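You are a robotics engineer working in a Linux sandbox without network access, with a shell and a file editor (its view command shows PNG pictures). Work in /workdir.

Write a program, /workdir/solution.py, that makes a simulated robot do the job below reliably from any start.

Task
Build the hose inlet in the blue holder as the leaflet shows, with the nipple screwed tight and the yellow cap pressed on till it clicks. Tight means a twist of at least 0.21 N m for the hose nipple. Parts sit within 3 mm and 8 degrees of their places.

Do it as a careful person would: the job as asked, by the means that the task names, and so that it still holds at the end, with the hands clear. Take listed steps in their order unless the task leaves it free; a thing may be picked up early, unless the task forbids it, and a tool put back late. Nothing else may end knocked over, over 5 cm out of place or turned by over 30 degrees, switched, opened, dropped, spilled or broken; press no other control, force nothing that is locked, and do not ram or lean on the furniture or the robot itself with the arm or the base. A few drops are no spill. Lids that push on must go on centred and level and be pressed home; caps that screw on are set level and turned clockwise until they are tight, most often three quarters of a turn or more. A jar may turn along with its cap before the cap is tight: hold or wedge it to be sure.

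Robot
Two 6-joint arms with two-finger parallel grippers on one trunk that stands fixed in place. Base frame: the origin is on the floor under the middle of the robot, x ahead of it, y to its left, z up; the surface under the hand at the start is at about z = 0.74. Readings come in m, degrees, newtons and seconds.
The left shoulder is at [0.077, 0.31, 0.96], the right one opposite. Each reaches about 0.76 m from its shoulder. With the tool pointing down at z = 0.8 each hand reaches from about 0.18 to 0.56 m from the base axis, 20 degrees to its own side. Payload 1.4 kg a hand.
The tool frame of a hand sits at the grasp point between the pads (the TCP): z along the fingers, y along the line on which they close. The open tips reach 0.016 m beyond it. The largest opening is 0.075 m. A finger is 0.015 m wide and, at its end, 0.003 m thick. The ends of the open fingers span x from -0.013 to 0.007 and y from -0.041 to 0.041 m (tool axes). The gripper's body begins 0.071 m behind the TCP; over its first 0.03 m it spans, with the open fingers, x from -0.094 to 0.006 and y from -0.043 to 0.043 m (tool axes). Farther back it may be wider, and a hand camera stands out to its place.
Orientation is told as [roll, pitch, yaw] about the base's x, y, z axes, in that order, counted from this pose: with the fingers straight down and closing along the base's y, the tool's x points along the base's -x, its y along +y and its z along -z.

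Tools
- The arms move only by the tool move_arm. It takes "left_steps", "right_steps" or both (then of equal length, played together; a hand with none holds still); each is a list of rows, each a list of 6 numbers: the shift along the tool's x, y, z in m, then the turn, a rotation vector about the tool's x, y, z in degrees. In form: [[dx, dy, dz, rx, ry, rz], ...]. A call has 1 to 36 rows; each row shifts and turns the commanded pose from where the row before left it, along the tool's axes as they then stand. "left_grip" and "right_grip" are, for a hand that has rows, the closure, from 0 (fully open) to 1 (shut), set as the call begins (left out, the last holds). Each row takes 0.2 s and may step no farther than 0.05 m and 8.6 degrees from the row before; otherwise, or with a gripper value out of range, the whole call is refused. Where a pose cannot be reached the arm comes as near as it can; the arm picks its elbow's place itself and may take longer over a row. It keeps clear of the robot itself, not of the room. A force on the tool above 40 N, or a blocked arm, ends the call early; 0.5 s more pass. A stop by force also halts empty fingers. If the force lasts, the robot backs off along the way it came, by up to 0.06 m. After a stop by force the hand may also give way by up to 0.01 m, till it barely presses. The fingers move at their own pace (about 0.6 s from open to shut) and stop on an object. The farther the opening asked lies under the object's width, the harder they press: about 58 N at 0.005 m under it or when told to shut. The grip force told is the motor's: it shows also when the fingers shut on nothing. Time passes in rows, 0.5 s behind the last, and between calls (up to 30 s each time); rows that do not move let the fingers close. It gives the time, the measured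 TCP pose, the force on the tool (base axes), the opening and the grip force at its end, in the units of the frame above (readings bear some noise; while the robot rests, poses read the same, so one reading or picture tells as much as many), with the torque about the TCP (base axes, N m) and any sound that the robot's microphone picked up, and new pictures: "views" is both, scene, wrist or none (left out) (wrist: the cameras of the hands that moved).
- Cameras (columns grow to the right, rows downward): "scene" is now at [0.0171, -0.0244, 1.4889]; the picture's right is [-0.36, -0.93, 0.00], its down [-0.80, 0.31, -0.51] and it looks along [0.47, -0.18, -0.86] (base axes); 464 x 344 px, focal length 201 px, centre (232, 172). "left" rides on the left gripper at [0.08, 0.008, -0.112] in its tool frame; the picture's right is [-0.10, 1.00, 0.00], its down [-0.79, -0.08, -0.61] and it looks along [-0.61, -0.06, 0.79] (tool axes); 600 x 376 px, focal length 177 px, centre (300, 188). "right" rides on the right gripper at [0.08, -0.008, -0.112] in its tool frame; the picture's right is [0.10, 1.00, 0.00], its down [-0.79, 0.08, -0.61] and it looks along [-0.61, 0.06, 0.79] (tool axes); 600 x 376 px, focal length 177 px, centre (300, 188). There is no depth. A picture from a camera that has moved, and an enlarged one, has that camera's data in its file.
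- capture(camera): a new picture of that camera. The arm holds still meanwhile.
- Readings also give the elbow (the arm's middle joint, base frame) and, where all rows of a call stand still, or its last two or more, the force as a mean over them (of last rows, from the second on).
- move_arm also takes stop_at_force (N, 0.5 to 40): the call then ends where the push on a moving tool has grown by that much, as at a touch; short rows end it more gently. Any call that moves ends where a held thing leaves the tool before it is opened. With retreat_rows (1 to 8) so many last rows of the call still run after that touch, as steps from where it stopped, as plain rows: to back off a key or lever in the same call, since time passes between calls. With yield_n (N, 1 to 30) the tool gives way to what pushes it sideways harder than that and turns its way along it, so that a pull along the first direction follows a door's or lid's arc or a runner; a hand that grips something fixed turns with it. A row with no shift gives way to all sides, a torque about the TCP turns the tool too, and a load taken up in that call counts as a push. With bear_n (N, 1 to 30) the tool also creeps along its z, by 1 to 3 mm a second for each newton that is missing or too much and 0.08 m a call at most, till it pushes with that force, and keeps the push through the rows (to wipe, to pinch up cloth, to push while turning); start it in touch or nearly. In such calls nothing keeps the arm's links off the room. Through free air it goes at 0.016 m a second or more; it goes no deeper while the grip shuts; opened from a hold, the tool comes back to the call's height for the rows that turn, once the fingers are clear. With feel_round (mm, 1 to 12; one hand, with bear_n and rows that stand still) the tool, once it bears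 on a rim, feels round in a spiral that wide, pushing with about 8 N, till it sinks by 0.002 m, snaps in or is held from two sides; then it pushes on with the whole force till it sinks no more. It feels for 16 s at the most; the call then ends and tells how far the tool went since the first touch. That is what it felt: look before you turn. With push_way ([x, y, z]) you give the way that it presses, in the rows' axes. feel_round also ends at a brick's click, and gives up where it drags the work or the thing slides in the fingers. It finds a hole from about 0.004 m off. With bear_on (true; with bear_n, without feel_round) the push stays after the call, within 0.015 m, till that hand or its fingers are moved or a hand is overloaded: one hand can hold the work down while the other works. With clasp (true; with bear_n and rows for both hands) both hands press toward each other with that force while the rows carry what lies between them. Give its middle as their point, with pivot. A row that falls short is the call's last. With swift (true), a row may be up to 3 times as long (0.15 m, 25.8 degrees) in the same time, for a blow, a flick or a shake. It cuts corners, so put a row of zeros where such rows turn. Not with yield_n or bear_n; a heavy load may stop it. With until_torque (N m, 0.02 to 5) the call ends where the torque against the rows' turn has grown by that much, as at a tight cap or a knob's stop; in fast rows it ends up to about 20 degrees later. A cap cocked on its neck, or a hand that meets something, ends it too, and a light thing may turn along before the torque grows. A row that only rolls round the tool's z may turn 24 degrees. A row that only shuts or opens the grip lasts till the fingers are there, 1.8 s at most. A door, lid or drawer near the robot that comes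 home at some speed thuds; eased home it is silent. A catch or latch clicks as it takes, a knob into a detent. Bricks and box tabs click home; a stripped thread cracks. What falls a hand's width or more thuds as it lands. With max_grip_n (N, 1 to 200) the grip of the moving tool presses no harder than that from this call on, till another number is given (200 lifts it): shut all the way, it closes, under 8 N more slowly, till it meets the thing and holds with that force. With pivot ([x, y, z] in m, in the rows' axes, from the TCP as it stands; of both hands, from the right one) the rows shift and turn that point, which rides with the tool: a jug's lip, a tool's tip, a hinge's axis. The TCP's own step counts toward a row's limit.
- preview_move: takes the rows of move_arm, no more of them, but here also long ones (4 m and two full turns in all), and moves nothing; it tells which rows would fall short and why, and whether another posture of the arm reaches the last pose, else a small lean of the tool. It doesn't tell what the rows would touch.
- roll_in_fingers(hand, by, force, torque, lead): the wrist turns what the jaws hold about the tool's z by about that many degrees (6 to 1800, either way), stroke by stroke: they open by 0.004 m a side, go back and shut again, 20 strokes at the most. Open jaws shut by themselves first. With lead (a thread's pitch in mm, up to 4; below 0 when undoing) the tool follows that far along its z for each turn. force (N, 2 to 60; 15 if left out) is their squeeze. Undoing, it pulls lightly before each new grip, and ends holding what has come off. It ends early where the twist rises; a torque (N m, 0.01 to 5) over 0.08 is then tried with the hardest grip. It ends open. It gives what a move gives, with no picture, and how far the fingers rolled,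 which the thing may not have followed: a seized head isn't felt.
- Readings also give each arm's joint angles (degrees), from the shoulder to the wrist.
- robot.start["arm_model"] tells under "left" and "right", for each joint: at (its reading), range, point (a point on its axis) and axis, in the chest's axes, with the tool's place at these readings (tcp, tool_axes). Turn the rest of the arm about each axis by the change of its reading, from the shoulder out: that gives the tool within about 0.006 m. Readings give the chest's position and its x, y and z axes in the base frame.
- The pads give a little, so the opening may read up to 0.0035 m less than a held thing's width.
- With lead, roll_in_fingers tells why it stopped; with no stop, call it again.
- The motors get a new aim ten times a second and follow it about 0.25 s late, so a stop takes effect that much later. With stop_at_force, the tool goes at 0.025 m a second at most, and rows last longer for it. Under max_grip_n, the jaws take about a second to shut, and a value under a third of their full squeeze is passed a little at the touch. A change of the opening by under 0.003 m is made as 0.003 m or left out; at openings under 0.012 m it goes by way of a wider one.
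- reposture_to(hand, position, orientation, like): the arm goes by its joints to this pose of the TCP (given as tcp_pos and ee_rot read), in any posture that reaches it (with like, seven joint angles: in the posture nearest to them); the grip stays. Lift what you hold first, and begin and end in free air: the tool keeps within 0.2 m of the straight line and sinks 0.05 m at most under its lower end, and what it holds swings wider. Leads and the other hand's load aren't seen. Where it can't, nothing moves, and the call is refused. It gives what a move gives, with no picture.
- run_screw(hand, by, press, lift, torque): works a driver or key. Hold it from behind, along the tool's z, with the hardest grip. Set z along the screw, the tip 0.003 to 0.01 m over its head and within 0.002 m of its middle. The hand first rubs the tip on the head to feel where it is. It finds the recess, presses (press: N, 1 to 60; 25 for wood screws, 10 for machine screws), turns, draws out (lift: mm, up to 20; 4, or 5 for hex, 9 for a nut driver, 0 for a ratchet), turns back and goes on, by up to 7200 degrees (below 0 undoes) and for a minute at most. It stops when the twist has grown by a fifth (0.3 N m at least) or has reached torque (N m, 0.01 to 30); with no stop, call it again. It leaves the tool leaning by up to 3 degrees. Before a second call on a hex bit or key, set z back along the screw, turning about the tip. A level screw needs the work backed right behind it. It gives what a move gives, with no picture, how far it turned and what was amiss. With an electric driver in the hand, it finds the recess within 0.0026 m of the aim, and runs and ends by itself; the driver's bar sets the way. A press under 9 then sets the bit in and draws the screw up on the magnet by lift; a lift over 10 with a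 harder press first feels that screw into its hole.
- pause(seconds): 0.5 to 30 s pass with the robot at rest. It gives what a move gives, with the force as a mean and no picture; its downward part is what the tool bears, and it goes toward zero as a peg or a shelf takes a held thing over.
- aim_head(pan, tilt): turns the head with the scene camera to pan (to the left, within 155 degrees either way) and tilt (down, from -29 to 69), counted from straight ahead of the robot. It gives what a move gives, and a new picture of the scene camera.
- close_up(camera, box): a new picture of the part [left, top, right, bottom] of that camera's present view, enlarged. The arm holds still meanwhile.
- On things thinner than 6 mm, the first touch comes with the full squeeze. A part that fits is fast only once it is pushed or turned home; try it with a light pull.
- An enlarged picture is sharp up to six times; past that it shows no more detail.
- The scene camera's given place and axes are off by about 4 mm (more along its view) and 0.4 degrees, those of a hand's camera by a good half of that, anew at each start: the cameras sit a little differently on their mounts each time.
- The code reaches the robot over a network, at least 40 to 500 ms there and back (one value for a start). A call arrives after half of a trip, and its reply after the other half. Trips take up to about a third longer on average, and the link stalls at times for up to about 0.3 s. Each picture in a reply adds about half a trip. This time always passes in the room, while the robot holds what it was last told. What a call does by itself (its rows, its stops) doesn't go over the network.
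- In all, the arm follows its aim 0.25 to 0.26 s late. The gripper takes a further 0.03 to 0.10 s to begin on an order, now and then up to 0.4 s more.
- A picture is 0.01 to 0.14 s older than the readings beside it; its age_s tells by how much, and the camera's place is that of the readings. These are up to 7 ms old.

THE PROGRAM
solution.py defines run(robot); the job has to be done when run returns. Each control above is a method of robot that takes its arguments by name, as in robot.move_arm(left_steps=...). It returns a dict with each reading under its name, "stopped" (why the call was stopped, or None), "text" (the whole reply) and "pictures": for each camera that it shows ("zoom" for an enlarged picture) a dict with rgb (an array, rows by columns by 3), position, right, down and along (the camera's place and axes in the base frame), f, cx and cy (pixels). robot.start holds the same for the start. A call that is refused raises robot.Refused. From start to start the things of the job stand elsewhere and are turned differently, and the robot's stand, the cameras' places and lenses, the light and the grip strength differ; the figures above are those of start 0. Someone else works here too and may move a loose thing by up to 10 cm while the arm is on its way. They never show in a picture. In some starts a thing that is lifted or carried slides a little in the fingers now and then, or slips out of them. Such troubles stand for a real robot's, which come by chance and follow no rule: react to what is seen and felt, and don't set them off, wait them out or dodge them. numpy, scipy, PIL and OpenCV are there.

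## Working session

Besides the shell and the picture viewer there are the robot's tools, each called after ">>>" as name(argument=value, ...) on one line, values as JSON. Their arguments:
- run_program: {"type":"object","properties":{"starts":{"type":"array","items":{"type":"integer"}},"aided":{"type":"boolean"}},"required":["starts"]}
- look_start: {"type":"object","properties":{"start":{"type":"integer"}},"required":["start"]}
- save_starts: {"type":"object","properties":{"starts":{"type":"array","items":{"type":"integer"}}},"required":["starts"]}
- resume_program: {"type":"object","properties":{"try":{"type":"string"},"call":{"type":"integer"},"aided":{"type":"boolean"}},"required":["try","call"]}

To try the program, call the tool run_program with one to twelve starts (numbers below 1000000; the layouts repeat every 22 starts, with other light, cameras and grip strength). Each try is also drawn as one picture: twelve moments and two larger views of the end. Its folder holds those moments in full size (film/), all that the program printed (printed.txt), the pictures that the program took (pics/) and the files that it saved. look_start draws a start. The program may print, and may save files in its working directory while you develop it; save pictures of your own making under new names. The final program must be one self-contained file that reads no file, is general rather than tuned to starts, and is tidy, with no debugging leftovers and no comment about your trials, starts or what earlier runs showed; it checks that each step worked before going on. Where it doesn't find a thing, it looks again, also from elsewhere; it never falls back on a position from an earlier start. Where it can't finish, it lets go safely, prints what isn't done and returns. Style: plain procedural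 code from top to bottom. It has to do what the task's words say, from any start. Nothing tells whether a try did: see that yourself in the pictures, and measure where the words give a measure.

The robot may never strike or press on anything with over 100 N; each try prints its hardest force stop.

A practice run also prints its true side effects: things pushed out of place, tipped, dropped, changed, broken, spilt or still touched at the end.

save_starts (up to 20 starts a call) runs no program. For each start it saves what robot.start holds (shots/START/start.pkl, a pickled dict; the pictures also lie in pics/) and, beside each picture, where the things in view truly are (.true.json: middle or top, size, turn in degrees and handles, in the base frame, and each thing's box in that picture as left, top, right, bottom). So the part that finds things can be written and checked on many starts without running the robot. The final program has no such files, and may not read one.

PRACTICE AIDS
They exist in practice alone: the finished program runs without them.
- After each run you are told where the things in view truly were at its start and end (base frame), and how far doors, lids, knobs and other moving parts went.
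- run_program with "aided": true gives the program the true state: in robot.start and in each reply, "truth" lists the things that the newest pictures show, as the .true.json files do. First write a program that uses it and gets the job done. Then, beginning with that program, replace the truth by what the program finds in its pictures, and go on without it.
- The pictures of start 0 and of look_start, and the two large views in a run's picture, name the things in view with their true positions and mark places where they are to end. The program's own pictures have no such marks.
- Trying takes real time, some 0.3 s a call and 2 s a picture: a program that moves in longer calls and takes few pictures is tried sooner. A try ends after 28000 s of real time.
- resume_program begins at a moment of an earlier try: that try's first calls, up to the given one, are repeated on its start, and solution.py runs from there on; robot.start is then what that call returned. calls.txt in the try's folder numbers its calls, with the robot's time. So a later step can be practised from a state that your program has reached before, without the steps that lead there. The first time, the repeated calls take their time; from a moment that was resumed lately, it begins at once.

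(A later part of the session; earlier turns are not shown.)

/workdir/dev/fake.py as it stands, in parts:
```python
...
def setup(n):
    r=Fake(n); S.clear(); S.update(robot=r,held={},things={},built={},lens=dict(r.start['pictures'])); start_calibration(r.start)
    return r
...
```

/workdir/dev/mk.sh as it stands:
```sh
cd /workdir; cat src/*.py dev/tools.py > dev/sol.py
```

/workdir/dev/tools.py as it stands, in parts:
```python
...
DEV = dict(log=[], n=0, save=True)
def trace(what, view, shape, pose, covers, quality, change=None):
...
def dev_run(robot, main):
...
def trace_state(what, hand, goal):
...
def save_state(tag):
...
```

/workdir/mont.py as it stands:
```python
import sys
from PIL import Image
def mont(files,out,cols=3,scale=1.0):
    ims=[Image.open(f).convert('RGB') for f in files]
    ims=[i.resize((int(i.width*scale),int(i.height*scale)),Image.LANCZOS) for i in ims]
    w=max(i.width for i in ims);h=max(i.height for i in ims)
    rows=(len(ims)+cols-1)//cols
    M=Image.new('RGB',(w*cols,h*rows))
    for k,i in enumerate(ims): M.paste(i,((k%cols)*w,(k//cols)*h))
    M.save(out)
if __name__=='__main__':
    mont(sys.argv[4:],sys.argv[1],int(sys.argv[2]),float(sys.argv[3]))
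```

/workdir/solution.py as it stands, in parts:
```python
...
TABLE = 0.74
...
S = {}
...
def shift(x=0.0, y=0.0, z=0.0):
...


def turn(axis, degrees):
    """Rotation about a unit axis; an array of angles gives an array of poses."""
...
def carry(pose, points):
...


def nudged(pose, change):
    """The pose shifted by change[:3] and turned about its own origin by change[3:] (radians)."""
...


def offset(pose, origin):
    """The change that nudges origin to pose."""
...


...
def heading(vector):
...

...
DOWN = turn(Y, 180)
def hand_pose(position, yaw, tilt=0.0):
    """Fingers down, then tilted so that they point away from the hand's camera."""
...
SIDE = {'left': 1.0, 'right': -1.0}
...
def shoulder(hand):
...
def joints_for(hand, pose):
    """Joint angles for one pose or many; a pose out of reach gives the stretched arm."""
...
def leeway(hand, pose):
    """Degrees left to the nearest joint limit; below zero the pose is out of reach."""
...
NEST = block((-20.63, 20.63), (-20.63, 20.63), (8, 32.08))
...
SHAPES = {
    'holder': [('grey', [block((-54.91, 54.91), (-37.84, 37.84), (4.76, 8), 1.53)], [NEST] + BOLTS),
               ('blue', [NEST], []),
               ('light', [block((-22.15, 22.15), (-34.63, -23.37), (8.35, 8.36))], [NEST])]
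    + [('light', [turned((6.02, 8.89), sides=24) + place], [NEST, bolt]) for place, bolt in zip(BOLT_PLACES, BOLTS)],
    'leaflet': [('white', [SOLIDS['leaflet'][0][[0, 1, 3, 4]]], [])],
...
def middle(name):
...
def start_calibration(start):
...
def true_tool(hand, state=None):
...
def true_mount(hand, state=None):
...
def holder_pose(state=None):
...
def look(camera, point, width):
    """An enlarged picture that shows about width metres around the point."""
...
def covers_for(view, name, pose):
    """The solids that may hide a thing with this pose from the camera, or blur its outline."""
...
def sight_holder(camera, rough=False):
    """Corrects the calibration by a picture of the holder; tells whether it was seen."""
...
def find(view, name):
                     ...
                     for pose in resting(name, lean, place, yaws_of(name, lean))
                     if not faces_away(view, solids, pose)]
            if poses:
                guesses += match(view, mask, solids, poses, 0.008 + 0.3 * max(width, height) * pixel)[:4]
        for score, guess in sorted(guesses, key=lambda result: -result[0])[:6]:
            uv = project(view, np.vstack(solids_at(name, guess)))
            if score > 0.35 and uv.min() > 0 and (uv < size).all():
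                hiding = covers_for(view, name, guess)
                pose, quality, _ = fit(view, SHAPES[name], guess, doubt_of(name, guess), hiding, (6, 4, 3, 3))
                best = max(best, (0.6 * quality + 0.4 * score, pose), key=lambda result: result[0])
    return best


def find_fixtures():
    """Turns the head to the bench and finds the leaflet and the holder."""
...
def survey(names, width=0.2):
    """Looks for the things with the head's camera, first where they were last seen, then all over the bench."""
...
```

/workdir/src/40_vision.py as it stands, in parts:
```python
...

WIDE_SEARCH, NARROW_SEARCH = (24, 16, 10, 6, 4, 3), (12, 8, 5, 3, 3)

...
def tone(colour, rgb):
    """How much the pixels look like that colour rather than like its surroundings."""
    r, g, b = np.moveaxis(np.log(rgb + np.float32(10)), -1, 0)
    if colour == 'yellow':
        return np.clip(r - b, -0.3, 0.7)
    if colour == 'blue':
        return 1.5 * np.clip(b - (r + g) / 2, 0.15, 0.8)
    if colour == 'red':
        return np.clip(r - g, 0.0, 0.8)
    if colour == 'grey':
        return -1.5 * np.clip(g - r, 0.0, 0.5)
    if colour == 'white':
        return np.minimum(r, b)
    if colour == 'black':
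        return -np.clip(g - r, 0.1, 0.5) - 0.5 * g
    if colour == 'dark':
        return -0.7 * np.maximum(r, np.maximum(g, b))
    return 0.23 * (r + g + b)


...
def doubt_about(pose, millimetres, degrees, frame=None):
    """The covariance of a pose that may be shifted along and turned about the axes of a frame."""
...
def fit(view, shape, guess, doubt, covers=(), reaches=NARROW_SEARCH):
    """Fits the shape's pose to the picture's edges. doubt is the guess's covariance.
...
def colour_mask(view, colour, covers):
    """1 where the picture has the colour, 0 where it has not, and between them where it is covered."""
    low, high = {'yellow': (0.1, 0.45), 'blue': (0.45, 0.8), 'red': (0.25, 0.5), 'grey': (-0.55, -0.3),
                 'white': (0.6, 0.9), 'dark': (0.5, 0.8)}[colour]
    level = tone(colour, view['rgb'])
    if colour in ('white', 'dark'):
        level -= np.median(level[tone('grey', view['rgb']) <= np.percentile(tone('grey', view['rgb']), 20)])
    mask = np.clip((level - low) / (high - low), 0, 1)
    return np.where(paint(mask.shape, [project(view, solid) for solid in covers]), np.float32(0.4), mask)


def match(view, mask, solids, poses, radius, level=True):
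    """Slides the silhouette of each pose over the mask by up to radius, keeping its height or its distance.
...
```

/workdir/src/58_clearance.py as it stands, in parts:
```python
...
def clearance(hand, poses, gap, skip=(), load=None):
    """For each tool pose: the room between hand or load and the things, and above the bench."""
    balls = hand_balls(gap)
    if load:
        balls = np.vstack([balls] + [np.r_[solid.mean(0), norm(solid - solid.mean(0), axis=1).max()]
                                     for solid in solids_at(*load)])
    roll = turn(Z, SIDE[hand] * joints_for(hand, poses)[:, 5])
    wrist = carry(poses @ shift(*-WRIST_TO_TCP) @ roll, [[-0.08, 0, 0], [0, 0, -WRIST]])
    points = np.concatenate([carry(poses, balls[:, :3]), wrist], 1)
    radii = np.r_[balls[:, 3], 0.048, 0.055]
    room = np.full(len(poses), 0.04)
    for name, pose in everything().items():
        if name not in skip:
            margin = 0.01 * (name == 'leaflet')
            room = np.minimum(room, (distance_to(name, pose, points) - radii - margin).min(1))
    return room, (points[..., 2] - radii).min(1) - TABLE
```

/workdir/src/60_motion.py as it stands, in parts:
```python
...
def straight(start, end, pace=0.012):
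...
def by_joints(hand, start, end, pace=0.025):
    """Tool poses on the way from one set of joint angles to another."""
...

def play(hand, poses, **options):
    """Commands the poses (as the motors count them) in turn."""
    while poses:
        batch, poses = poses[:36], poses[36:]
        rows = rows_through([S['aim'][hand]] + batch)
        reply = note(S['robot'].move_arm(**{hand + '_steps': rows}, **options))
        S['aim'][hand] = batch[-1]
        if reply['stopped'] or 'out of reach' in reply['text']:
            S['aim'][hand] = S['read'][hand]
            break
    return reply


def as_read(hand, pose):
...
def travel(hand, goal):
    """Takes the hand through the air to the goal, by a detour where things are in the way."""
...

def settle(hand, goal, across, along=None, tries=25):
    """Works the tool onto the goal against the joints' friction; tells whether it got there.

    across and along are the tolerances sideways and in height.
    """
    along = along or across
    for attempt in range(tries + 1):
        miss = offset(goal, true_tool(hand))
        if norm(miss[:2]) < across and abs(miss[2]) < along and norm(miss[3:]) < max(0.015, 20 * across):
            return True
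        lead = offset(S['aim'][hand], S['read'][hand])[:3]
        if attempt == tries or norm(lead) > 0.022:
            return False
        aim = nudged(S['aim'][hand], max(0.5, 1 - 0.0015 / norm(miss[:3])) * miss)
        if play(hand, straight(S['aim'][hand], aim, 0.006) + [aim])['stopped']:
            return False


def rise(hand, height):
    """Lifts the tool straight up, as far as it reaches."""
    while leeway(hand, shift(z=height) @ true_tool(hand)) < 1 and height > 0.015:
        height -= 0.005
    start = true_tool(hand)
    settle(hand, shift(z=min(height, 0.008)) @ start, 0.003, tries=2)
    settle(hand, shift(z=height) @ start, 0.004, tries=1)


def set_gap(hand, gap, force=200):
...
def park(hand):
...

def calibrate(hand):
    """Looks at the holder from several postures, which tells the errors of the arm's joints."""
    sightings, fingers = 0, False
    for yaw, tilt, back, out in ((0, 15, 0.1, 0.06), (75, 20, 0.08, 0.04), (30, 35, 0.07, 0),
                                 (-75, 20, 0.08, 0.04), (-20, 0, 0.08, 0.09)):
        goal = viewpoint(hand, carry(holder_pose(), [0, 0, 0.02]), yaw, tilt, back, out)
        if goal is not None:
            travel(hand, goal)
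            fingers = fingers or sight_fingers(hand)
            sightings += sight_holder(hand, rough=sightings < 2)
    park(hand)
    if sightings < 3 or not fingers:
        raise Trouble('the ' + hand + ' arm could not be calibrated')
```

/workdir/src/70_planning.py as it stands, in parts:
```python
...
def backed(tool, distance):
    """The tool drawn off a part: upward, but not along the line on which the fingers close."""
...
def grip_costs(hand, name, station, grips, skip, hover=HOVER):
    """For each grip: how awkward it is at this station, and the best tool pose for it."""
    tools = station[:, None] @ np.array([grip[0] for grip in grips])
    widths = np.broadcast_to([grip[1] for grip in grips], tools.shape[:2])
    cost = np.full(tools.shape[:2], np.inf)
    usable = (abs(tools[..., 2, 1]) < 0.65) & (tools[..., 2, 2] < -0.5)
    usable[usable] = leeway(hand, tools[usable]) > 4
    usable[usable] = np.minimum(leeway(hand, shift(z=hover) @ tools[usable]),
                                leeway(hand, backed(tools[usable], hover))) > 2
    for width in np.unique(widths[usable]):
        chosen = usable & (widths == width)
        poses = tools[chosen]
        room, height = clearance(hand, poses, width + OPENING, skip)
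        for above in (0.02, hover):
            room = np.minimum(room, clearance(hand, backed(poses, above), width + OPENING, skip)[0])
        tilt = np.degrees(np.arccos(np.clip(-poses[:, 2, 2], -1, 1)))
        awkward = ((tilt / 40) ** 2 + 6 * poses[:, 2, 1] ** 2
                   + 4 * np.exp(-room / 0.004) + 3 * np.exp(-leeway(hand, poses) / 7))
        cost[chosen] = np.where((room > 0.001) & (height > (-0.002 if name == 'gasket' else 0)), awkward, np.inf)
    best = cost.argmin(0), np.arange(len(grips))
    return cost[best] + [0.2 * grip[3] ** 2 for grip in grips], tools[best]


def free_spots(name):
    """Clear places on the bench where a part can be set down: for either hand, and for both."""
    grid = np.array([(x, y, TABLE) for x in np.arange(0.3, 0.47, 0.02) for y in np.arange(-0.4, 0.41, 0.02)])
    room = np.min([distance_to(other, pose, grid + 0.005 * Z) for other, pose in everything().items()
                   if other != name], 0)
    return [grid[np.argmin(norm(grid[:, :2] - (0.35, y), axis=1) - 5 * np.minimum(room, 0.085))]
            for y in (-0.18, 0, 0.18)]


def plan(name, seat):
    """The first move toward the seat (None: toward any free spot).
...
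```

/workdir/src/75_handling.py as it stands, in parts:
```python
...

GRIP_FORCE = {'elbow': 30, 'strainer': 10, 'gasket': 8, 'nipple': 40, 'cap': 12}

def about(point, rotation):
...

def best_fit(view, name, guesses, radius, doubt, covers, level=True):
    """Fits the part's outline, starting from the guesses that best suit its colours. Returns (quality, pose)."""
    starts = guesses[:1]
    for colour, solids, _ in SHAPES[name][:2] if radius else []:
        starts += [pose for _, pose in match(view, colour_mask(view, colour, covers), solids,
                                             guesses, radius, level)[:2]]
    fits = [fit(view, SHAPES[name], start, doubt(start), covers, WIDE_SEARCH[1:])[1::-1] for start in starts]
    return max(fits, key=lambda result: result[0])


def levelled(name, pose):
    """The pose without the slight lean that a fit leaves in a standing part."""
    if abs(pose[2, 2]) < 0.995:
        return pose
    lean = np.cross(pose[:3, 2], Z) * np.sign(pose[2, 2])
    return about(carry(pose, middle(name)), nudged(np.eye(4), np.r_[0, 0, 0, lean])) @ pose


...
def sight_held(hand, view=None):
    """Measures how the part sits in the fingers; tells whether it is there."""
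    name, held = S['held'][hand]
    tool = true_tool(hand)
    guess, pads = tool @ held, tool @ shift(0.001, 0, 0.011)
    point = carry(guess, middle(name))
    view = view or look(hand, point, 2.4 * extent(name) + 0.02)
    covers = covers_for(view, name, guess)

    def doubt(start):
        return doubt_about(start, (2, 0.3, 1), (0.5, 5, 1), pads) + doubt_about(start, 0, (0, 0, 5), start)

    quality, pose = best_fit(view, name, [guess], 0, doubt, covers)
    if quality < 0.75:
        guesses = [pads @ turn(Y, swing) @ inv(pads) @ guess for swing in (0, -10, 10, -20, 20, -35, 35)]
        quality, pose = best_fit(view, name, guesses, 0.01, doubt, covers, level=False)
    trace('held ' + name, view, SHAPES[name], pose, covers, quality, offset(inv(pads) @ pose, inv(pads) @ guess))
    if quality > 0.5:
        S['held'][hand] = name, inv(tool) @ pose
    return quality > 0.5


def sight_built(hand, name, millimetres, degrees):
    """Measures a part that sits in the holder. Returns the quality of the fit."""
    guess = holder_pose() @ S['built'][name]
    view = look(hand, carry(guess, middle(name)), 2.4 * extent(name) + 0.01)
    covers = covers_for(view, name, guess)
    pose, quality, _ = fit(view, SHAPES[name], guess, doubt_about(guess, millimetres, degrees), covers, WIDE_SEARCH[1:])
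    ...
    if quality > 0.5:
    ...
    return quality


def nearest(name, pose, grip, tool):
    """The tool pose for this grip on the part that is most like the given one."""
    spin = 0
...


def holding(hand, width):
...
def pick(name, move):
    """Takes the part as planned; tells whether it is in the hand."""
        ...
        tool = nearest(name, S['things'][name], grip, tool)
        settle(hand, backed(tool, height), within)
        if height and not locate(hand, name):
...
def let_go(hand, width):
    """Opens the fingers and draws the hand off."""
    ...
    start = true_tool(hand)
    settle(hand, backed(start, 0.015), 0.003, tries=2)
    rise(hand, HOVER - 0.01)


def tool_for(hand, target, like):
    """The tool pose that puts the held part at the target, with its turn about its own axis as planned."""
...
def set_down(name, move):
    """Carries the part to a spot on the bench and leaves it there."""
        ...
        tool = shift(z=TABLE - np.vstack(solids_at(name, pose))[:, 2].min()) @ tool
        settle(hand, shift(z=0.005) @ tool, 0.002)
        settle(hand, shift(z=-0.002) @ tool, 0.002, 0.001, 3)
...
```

View /tmp/a.png

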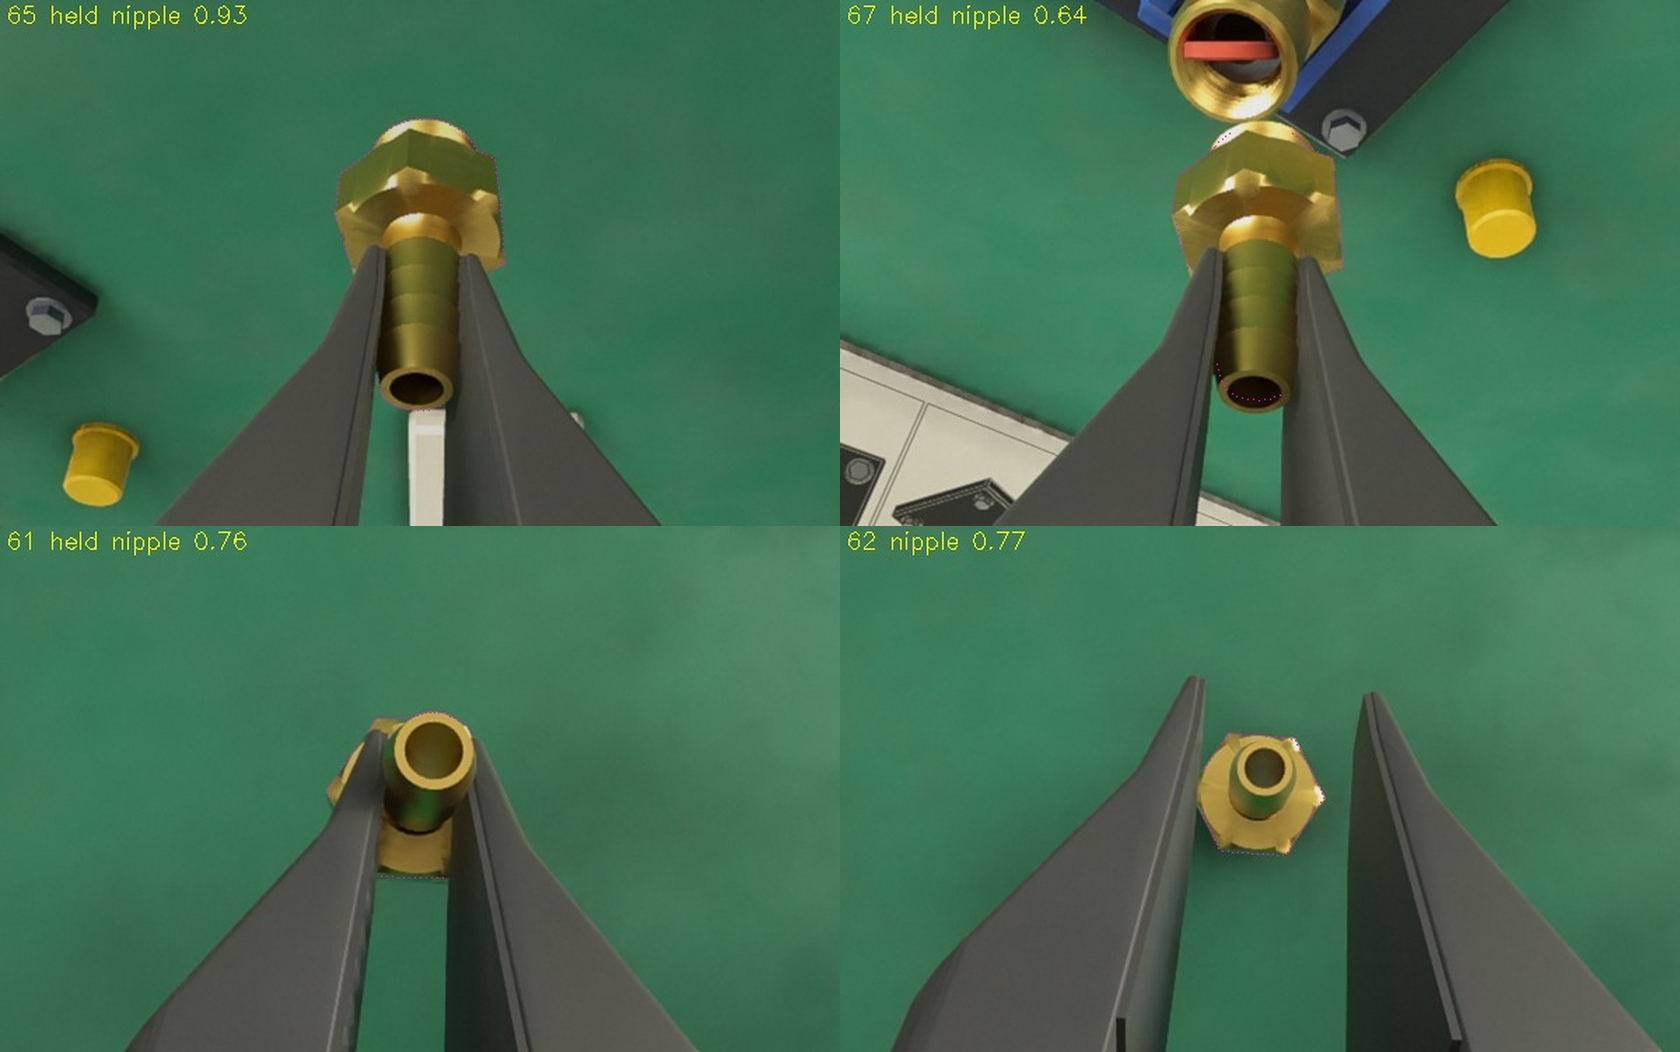

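```bash
cd /workdir && python - <<'E'
p='src/60_motion.py'; s=open(p).read()
old=s[s.index("def settle"):s.index("def rise")]
s=s.replace(old,'''def is_at(hand, goal, across, along):
    """Whether the tool is at the goal, within these tolerances sideways and in height."""
    miss = offset(goal, true_tool(hand))
    return norm(miss[:2]) < across and abs(miss[2]) < along and norm(miss[3:]) < max(0.02, 20 * across)


def settle(hand, goal, across, along, tries=20):
    """Works the tool onto the goal against the joints' friction; tells whether it got there."""
    first_lead = offset(S['aim'][hand], S['read'][hand])[:3]
    for _ in range(tries):
        if is_at(hand, goal, across, along):
            return True
        miss = offset(goal, true_tool(hand))
        if is_at(hand, goal, 0.001, 0.002) or norm(miss[3:]) < 0.02 and is_at(hand, goal, 0.002, 0.003):
            # The last bit is made with the wrist, whose joints stick least.
            aside = miss[:3] * [0.5, 0.5, 0]
            change = np.r_[aside + Z * 0.5 * miss[2] * (abs(miss[2]) > 0.7 * along), np.cross(aside, Z) / 0.2]
        else:
            change = miss * max(0.6, 1 - 0.0015 / norm(miss[:3]))
        reply = play(hand, straight(S['aim'][hand], nudged(S['aim'][hand], change), 0.005))
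        if halted(reply) or norm(offset(S['aim'][hand], S['read'][hand])[:3] - first_lead) > 0.012:
            break
    return is_at(hand, goal, across, along)


''')
s=s.replace("0.003, tries=2)","0.003, 0.003, 2)").replace("0.004, tries=1)","0.004, 0.004, 1)")
s=s.replace('''def play(hand''','''def halted(reply):
    return bool(reply['stopped']) or 'out of reach' in reply['text']


def play(hand''')
s=s.replace("if reply['stopped'] or 'out of reach' in reply['text']:\n            S['aim']","if halted(reply):\n            S['aim']")
s=s.replace('''def calibrate(hand)''','''def overlook(hand, point, elevation, distance, bearing=0):
    """Brings the hand's camera to look at the point from about that elevation and bearing; tells if it could."""
    azimuth = heading(point - shoulder(hand))
    mount = true_mount(hand)
    turns = np.array([turn(Z, azimuth) @ turn(Y, -pitch) @ turn(X, lean) @ DOWN @ turn(Z, roll)
                      for pitch in range(-10, 51, 10) for lean in (-25, 0, 25) for roll in range(-90, 91, 30)])
    for lower, farther in ((0, 0), (0, 0.04), (8, 0.02), (16, 0.04), (24, 0.08)):
        sight = carry(turn(Z, azimuth + bearing) @ turn(Y, elevation - lower), -X) * (distance + farther)
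        poses = turns.copy()
        poses[:, :3, 3] = point + sight - turns[:, :3, :3] @ mount[:3, 3]
        seen = carry(inv(poses @ mount), [point])[:, 0]
        slant = seen[:, :2] / np.maximum(seen[:, 2:], 1e-3)
        poses = poses[(abs(slant[:, 0]) < 0.9) & (abs(slant[:, 1] + 0.3) < 0.42) & (leeway(hand, poses) > 5)]
        if len(poses):
            poses = poses[np.minimum(*clearance(hand, poses, S['gap'][hand])) > 0.02]
        if len(poses):
            travel(hand, poses[norm(joints_for(hand, poses) - S['joints'][hand], axis=1).argmin()])
            return True
    return False


def calibrate(hand)''')
open(p,'w').write(s)

p='src/58_clearance.py'; s=open(p).read()
s=s.replace("    room = np.full(len(poses), 0.04)\n","""    own_base = np.maximum(points[..., 0] - 0.25, points[..., 2] - TABLE - 0.06)
    mast = norm(points[..., :2], axis=-1) - 0.13
    room = np.minimum((np.minimum(own_base, mast) - radii).min(1), 0.04)
""")
open(p,'w').write(s)

p='src/70_planning.py'; s=open(p).read()
s=s.replace("np.arange(0.3, 0.47, 0.02)","np.arange(0.32, 0.49, 0.02)").replace("(0.35, y)","(0.37, y)")
s=s.replace('''        cost[chosen] = np.where(''','''        for other, pose in S['failed']:
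            awkward += 3 * (other == hand) * (norm((poses - pose)[:, :3] * [1, 1, 1, 20], axis=(1, 2)) < 0.5)
        cost[chosen] = np.where(''')
open(p,'w').write(s)

p='src/40_vision.py'; s=open(p).read()
s=s.replace("return np.clip(r - g, 0.0, 0.8)","return np.clip(np.minimum(r - g, r - 2 * g + b), 0.0, 0.7)")
s=s.replace("'red': (0.25, 0.5)","'red': (0.2, 0.4)")
s=s.replace("WIDE_SEARCH, NARROW_SEARCH = (24, 16, 10, 6, 4, 3), (12, 8, 5, 3, 3)","# How far, in pixels, edges are looked for in the successive rounds of a fit.\nWIDE, MEDIUM, NARROW = (24, 16, 10, 6, 4, 3), (12, 8, 5, 3, 3), (5, 4, 3, 3)")
open(p,'w').write(s)
import glob
for p in glob.glob('src/*.py'):
    s=open(p).read(); s=s.replace("WIDE_SEARCH[1:]","WIDE").replace("WIDE_SEARCH","WIDE").replace("NARROW_SEARCH","MEDIUM").replace("hiding, (6, 4, 3, 3))","hiding, NARROW)"); open(p,'w').write(s)

p='src/75_handling.py'; s=open(p).read()
old=s[s.index("def best_fit"):s.index("def levelled")]
s=s.replace(old,'''def best_fit(view, name, guesses, radius, doubt, covers, level=True):
    """Fits the part's outline from the guesses; with a radius, from where they best suit its colours.

    Returns (quality, pose).
    """
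    starts = guesses[:1] if radius else guesses
    for colour, solids, _ in SHAPES[name][:2] if radius else []:
        starts = starts + [pose for _, pose in match(view, colour_mask(view, colour, covers), solids,
                                                     guesses, radius, level)[:3]]
    fits = [fit(view, SHAPES[name], start, doubt(start), covers, reaches)[1::-1]
            for start in starts for reaches in (NARROW, MEDIUM, WIDE[1:])]
    return max(fits, key=lambda result: result[0])


''')
old=s[s.index("    def doubt(start):"):s.index("    trace('held ")]
s=s.replace(old,'''    def doubt(start, scale=1.0):
        slide = doubt_about(start, (2 * scale, 0.3, scale), (0.5, 5 * scale, 1), pads)
        return slide + doubt_about(start, 0, (0, 0, 3), start)

    quality, pose = best_fit(view, name, [guess], 0, lambda start: doubt(start, 0.3), covers)
    if quality < 0.85:
        guesses = [pads @ turn(Y, swing) @ inv(pads) @ guess for swing in (0, -10, 10, -20, 20, -35, 35)]
        moved = best_fit(view, name, guesses, 0.01, doubt, covers, level=False)
        quality, pose = moved if moved[0] > quality + 0.1 else (quality, pose)
''')
old=s[s.index("def sight_built"):s.index("def nearest")]
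s=s.replace(old,'''def sight_elbow(hand):
    """Measures how the elbow sits in the pocket, where it has play and can be left leaning."""
    seat = holder_pose() @ shift(z=POCKET_FLOOR)
    last = holder_pose() @ S['built']['elbow']
    view = look(hand, carry(seat, middle('elbow')), 0.085)
    covers = covers_for(view, 'elbow', seat)
    upright = shift(*last[:2, 3], seat[2, 3]) @ turn(Z, heading(last[:3, 0]))
    quality, pose = best_fit(view, 'elbow', [upright, seat], 0,
                             lambda start: doubt_about(start, (0.8, 0.8, 0.1), (0.15, 0.15, 2)), covers)
    leaning = [last] + [seat @ shift(z=0.001) @ turn(axis, 4) for axis in (X, Y, -X, -Y)]
    other = best_fit(view, 'elbow', leaning, 0, lambda start: doubt_about(start, (0.6, 0.6, 0.4), 2.5), covers)
    quality, pose = other if other[0] > quality + 0.12 else (quality, pose)
    trace('built elbow', view, SHAPES['elbow'], pose, covers, quality, offset(inv(holder_pose()) @ pose, np.eye(4)))
    if quality > 0.55:
        S['built']['elbow'] = inv(holder_pose()) @ pose
    return quality > 0.55


''')
s=s.replace("settle(hand, backed(start, 0.015), 0.003, tries=2)","settle(hand, backed(start, 0.015), 0.003, 0.003, 2)")
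s=s.replace("settle(hand, shift(z=0.005) @ tool, 0.002)","settle(hand, shift(z=0.005) @ tool, 0.002, 0.002)")
s=s.replace("settle(hand, backed(tool, height), within)","settle(hand, backed(tool, height), within, within)")
s=s.replace("GRIP_FORCE =","POCKET_FLOOR, SOCKET_HEIGHT = 0.02, 0.042\nGRIP_FORCE =")
open(p,'w').write(s)
E
cat > src/80_assembly.py <<'E'
# ---------------------------------------------------------------- putting the parts in

def pocket():
    return holder_pose() @ shift(z=NEST[:, 2].max())


def mouth():
    """The middle of the socket's rim, with z straight up."""
    return shift(*carry(holder_pose() @ S['built']['elbow'], [0, 0, SOCKET_HEIGHT]))


def line_up(move, base, height, across, along):
    """Holds the part at that height over base(), looking and correcting in turn.

    Returns the tool's pose that has the part at the base, or None if the part cannot be brought there.
    """
    hand = move['hand']
    for _ in range(5):
        if not (holding(hand, move['width']) and sight_holder(hand) and sight_held(hand)):
            return None
        if 'elbow' in S['built'] and 'nipple' not in S['built']:
            sight_elbow(hand)
        tool = tool_for(hand, base(), move['target'] @ move['grip'])
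        goal = shift(z=height) @ tool
        if min(leeway(hand, goal), leeway(hand, tool)) < 1.5:
            return None
        trace_state(f'line_up {height}', hand, goal)
        if is_at(hand, goal, across, along):
            break
        settle(hand, goal, 0.7 * across, 0.8 * along)
    return tool if is_at(hand, goal, 2 * across, 2 * along) else None


def below_part(hand):
    """How far the finger tips reach below the foot of the part that they hold."""
    tips = [(x, 0, z) for x, z in ((0.006, 0.016), (-0.004, 0.016), (-0.01, 0.012))]
    return -carry(inv(S['held'][hand][1]), tips)[:, 2].min()


E
cat > dev/common.py <<'E'
def begin(robot):
    S.update(robot=robot,held={},things={},built={},failed=[],lens=dict(robot.start['pictures']))
    start_calibration(robot.start)
    for h in SIDE:
        goal=hand_pose((0.2, 0.55 * SIDE[h], 0.97), 45 * SIDE[h])
        play(h,by_joints(h,joints_for(h,S['aim'][h]),joints_for(h,goal),0.04))
    find_fixtures(); survey(['board'],0.55); survey(['elbow','nipple','cap','gasket','strainer'])
    for h in SIDE: calibrate(h)
def fetch(name,seat):
    for k in range(10):
        if name not in S['things']:
            for h in SIDE: park(h)
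            survey([name])
        move=plan(name,seat)
        if not pick(name,move): continue
        if move['seated']: return move
        set_down(name,move)
def arc(hand,tool,axis,a,b,press,step=6,**k):
    n=max(1,int(np.ceil(abs(b-a)/step)))
    poses=[as_read(hand,shift(z=-press)@about(axis,turn(Z,t))@tool) for t in np.linspace(a,b,n+1)]
    return play(hand,straight(S['aim'][hand],poses[0])+poses[1:],**k)
def bring(name,base,dz):
    for k in range(3):
        move=fetch(name,base()@shift(z=dz)); hand=move['hand']
        travel(hand,shift(z=0.02)@tool_for(hand,base(),move['target']@move['grip']))
        if line_up(move,base,0.02,0.004,0.006) is not None: return move,hand
        print('LOST'); let_go(hand,move['width'])
def keep(hand,tag):
    print('overlook',overlook(hand,mouth()[:3,3],70,0.17)); sight_holder(hand); sight_elbow(hand)
    v=look(hand,mouth()[:3,3],0.04); DEV.setdefault('extra',[]).append((tag,v,mouth())); cv2.imwrite(f'socket_{tag}.png',v['rgb'][...,::-1])
E
cat > dev/exp9.py <<'E'
def main(robot):
    begin(robot)
    move,hand=bring('elbow',pocket,-0.012)
    tool=line_up(move,pocket,0.004,0.0007,0.002)
    for d in (3,8,14): settle(hand,shift(z=-d/1000)@tool,0.001,0.0015,3); trace_state(f'd{d}',hand,tool)
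    let_go(hand,0.025); S['built']['elbow']=shift(z=0.02); keep(hand,'empty')
    move,hand=bring('strainer',mouth,-0.008)
    line_up(move,mouth,0.003,0.0012,0.002)
    line_up(move,mouth,below_part(hand)+0.003,0.0005,0.0014)
    let_go(hand,0.018); keep(hand,'strainer')
    move,hand=bring('gasket',mouth,0.004)
    line_up(move,mouth,below_part(hand)+0.008,0.001,0.002)
    S['move']=move; save_state('gasket_above')
    line_up(move,mouth,below_part(hand)+0.003,0.0004,0.0014)
    let_go(hand,0.018); keep(hand,'gasket')
    move,hand=bring('nipple',mouth,-0.002)
    tool=line_up(move,mouth,0.004,0.0007,0.002); axis=mouth()[:3,3]
    S['tool']=tool; S['hand']=hand; S['move']=move; save_state('nipple_above')
    for d in (1,3,5,7):
        settle(hand,shift(z=-d/1000)@tool,0.001,0.0005,2); trace_state(f'd{d}',hand,tool)
    sight_held(hand); end=0
    for a in range(0,-90,-15):
        if leeway(hand,about(axis,turn(Z,a-15))@tool)<3: break
        arc(hand,tool,axis,a,a-15,0.008); trace_state(f'a{a-15}',hand,about(axis,turn(Z,a-15))@tool); end=a-15
    S['built']['nipple']=inv(holder_pose())@true_tool(hand)@S['held'][hand][1]
    arc(hand,tool,axis,end,end,0.002)
    set_gap(hand,0.024); S['held'][hand]=None; sight_holder(hand); look(hand,axis,0.08)
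    S['end']=end; save_state('nipple_in')
def run(robot): dev_run(robot,main)
E
cat src/*.py dev/tools.py dev/common.py dev/exp9.py > solution.py; sh dev/mk.sh; sed -i 's/built={},lens/built={},failed=[],lens/' dev/fake.py; python dev/fake.py 0 1; python dev/plantest.py 0 1 | grep plan
```

```text
 0 pics 6 cpu 1.0 leaf 1.00 H 0.85 [  0.503  -0.057 -89.713] | boa 0.88 9mm 0 | elb 0.88 9mm 0 | nip 0.79 8mm 89 | cap 0.99 8mm 0 | gas 0.82 7mm 0 | str 0.93 9mm 0
 1 pics 6 cpu 0.8 leaf 0.72 H 0.86 [  0.448   0.002 -89.719] | boa 0.90 4mm 0 | elb 0.86 3mm 0 | nip 0.87 4mm 90 | cap 0.99 2mm 0 | gas 0.85 3mm 0 | str 0.95 3mm 0
  plan elbow cost 0.4 st 1/2 slant 5 from [ 0.304 -0.148  0.782] tilt 5 to [ 0.503 -0.057  0.8  ] tilt 5
  plan strainer cost 0.3 st 1/2 slant 10 from [ 0.519 -0.16   0.766] tilt 10 to [ 0.503 -0.057  0.813] tilt 10
  plan gasket cost 1.9 st 1/2 slant 25 from [0.455 0.173 0.774] tilt 25 to [ 0.501 -0.055  0.814] tilt 25
  plan nipple cost 6.3 st 2/77 slant -50 from [ 0.433 -0.053  0.761] tilt 41 to [ 0.362 -0.188  0.778] tilt 50
  plan nipple cost 0.4 st 1/2 slant 10 from [ 0.359 -0.18   0.782] tilt 10 to [ 0.503 -0.058  0.838] tilt 10
  plan cap cost 1.5 st 1/2 slant 25 from [0.524 0.041 0.76 ] tilt 25 to [ 0.5   -0.059  0.855] tilt 25
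  plan elbow cost 0.3 st 1/2 slant 10 from [ 0.423 -0.132  0.783] tilt 10 to [0.448 0.002 0.8  ] tilt 10
  plan strainer cost 0.3 st 1/2 slant 10 from [0.518 0.078 0.766] tilt 10 to [0.449 0.002 0.813] tilt 10
  plan gasket cost 0.6 st 1/2 slant 10 from [0.451 0.227 0.775] tilt 10 to [0.449 0.002 0.814] tilt 10
  plan nipple cost 8.7 st 38/77 slant 105 from [0.592 0.101 0.762] tilt 21 to [ 0.322 -0.064  0.763] tilt 15
  plan nipple cost 5.3 st 27/77 slant 50 from [ 0.327 -0.071  0.76 ] tilt 40 to [ 0.322 -0.067  0.779] tilt 50
  plan nipple cost 0.2 st 1/2 slant 10 from [ 0.319 -0.06   0.782] tilt 10 to [0.448 0.003 0.838] tilt 10
  plan cap cost 0.2 st 1/2 slant 10 from [0.328 0.042 0.76 ] tilt 10 to [0.448 0.003 0.856] tilt 10
```

>>> run_program(starts=[0])

```text
start 0: the program crashed; ended at 286 s after 297 calls; force stops 0; side effects: none; picture: runs/022_start0/film.png
truly, at the start (base frame, m): inlet elbow middle [0.29, -0.135, 0.761], turned 155.0 degrees; mesh strainer middle [0.514, -0.152, 0.747], turned 26.0 degrees; fibre gasket middle [0.456, 0.179, 0.761], turned -129.0 degrees; hose nipple middle [0.426, -0.035, 0.753], turned 34.0 degrees; dust cap middle [0.523, 0.05, 0.75], turned -175.0 degrees; inlet parts board middle [0.456, 0.179, 0.751], turned -129.0 degrees
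truly, at the end (base frame, m): inlet elbow middle [0.495, -0.069, 0.781], turned -83.0 degrees; mesh strainer middle [0.514, -0.152, 0.747], turned 26.0 degrees; fibre gasket middle [0.456, 0.179, 0.761], turned -129.0 degrees; hose nipple middle [0.426, -0.035, 0.753], turned 34.0 degrees; dust cap middle [0.523, 0.05, 0.75], turned -175.0 degrees; inlet parts board middle [0.456, 0.179, 0.751], turned -129.0 degrees; leaflet middle [0.822, 0.044, 0.873], turned -93.0 degrees
t 1/2 slant 15 from [ 0.5   -0.054  0.816] tilt 15 to [ 0.5   -0.052  0.804] tilt 15
  [27] c81 elbow right q=0.29 [-1.4 -1.5 -0.1 -0.   0.   7.4]
  plan elbow cost 0.5 st 1/2 slant 15 from [ 0.499 -0.054  0.816] tilt 15 to [ 0.5   -0.052  0.804] tilt 15
  [28] c105 elbow right q=0.32 [-1.3 -2.   0.   0.   0.   6.1]
  plan elbow cost 0.5 st 1/2 slant 15 from [ 0.5   -0.054  0.816] tilt 15 to [ 0.5   -0.052  0.804] tilt 15
  [29] c129 elbow right q=0.29 [-1.5 -1.8 -0.1 -0.  -0.   7.2]
  plan elbow cost 0.5 st 1/2 slant 15 from [ 0.5   -0.054  0.816] tilt 15 to [ 0.5   -0.052  0.804] tilt 15
  [30] c153 elbow right q=0.28 [-1.7 -2.  -0.1  0.  -0.   8.4]
  plan elbow cost 0.5 st 1/2 slant 15 from [ 0.499 -0.054  0.816] tilt 15 to [ 0.5   -0.052  0.804] tilt 15
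  [31] c177 elbow right q=0.32 [-1.5 -2.  -0.1  0.   0.   6.8]
  plan elbow cost 0.5 st 1/2 slant 15 from [ 0.5   -0.054  0.816] tilt 15 to [ 0.5   -0.052  0.804] tilt 15
  [32] c201 elbow right q=0.29 [-2.2 -2.  -0.   0.  -0.   8.4]
  plan elbow cost 0.5 st 1/2 slant 15 from [ 0.5   -0.054  0.816] tilt 15 to [ 0.5   -0.052  0.804] tilt 15
  [33] c225 elbow right q=0.29 [-1.6 -1.6 -0.1  0.  -0.   7.2]
  plan elbow cost 0.5 st 1/2 slant 15 from [ 0.5   -0.054  0.816] tilt 15 to [ 0.5   -0.052  0.804] tilt 15
  [34] c249 elbow right q=0.28 [-1.4 -1.6  0.1  0.   0.   6.5]
  plan elbow cost 0.5 st 1/2 slant 15 from [ 0.5   -0.054  0.816] tilt 15 to [ 0.5   -0.052  0.804] tilt 15
  [35] c273 elbow right q=0.28 [-2.1 -1.6 -0.  -0.  -0.   7.7]
  plan elbow cost 0.5 st 1/2 slant 15 from [ 0.499 -0.054  0.816] tilt 15 to [ 0.5   -0.052  0.804] tilt 15
  [36] c297 elbow right q=0.30 [-0.8 -2.2 -0.   0.   0.   6.1]
cpu 23.0
Traceback (most recent call last):
  File "solution.py", line 1390, in run
    def run(robot): dev_run(robot,main)
                    ~~~~~~~^^^^^^^^^^^^
  File "solution.py", line 1319, in dev_run
    try: main(Log(robot))
         ~~~~^^^^^^^^^^^^
  File "solution.py", line 1364, in main
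    move,hand=bring('elbow',pocket,-0.012)
              ~~~~~^^^^^^^^^^^^^^^^^^^^^^^
  File "solution.py", line 1355, in bring
    move=fetch(name,base()@shift(z=dz)); hand=move['hand']
                                              ~~~~^^^^^^^^
TypeError: 'NoneType' object is not subscriptable
```

```bash
cd /workdir; sed -n '21,42p' runs/022_start0/printed.txt | cut -c1-230; python mont.py /tmp/a.png 3 0.8 runs/022_start0/fit_02[2-7].jpg
```

```text
  plan elbow cost 0.6 st 1/2 slant 10 from [ 0.303 -0.147  0.782] tilt 10 to [ 0.502 -0.051  0.804] tilt 10
  [21] c37 elbow right q=0.95 [-2.4  6.2 -0.   0.1  0.   0. ]
  plan elbow cost 0.6 st 1/2 slant 10 from [ 0.301 -0.141  0.782] tilt 10 to [ 0.502 -0.051  0.804] tilt 10
  [22] c40 elbow right q=0.95 [ 0.1  0.1  0.1 -0.   0.   0. ]
  [23] c43 elbow right q=0.94 [ 0.4 -0.5  0.  -0.4 -0.1 -0.1]
  c45 at grip: off [-0.5 -0.   0.4  0.1 -0.   0.1] lead [-0.2 -0.4 -0.7 -0.1  0.3 -0.3] F [-2.2, -1.0, 0.1] M [0.0, 0.0, -0.06] gap 0.038 grip 0.0
  c46 gripped: off [ 0.3 -0.1 -0.   0.1  0.1 -0.1] lead [-1.  -0.3 -0.3 -0.1  0.2 -0.1] F [-0.3, -0.3, 3.0] M [0.0, 0.02, 0.01] gap 0.025 grip 28.2
  [24] c50 held elbow right q=0.98 [ 0.2  0.1 -0.3 -0.1  0.7 -0. ]
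  [25] c52 holder right q=0.95 [ 1.2  1.2  1.  -0.2  0.   0.2]
  [26] c53 held elbow right q=0.96 [-1.2 -0.   0.9 -0.9 -3.3 -4.7]
LOST
  plan elbow cost 0.5 st 1/2 slant 15 from [ 0.5   -0.054  0.816] tilt 15 to [ 0.5   -0.052  0.804] tilt 15
  [27] c81 elbow right q=0.29 [-1.4 -1.5 -0.1 -0.   0.   7.4]
  plan elbow cost 0.5 st 1/2 slant 15 from [ 0.499 -0.054  0.816] tilt 15 to [ 0.5   -0.052  0.804] tilt 15
  [28] c105 elbow right q=0.32 [-1.3 -2.   0.   0.   0.   6.1]
  plan elbow cost 0.5 st 1/2 slant 15 from [ 0.5   -0.054  0.816] tilt 15 to [ 0.5   -0.052  0.804] tilt 15
  [29] c129 elbow right q=0.29 [-1.5 -1.8 -0.1 -0.  -0.   7.2]
  plan elbow cost 0.5 st 1/2 slant 15 from [ 0.5   -0.054  0.816] tilt 15 to [ 0.5   -0.052  0.804] tilt 15
  [30] c153 elbow right q=0.28 [-1.7 -2.  -0.1  0.  -0.   8.4]
  plan elbow cost 0.5 st 1/2 slant 15 from [ 0.499 -0.054  0.816] tilt 15 to [ 0.5   -0.052  0.804] tilt 15
  [31] c177 elbow right q=0.32 [-1.5 -2.  -0.1  0.   0.   6.8]
  plan elbow cost 0.5 st 1/2 slant 15 from [ 0.5   -0.054  0.816] tilt 15 to [ 0.5   -0.052  0.804] tilt 15
```

```bash
cd /workdir && ls && wc -l src/*.py dev/*.py && ls runs | tail -10
```

```text
dev
mont.py
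pics
runs
shots
solution.py
src
start0
    81 src/10_geometry.py
    46 src/20_kinematics.py
   101 src/30_shapes.py
   202 src/40_vision.py
   180 src/50_calibration.py
   110 src/55_finding.py
    57 src/58_clearance.py
   162 src/60_motion.py
   132 src/70_planning.py
   176 src/75_handling.py
    39 src/80_assembly.py
    46 dev/base.py
    30 dev/common.py
    43 dev/exp1.py
    28 dev/exp10.py
    11 dev/exp2.py
    13 dev/exp3.py
    38 dev/exp4.py
    11 dev/exp5.py
    23 dev/exp6.py
    25 dev/exp7.py
    20 dev/exp8.py
    29 dev/exp9.py
    36 dev/fake.py
    35 dev/fit_finger.py
    48 dev/fit_holder.py
    37 dev/fit_holder2.py
    61 dev/fit_parts.py
    53 dev/ident.py
    40 dev/ident2.py
   293 dev/k.py
    76 dev/kin.py
    15 dev/lag.py
    15 dev/mkmosaic.py
    14 dev/plantest.py
  1331 dev/sol.py
    45 dev/tools.py
   171 dev/vis.py
  3873 total
014_start1
015_start1
016_start1
017_start1
018_start1
019_start1
020_start0
021_start0
021_start1
022_start0
```

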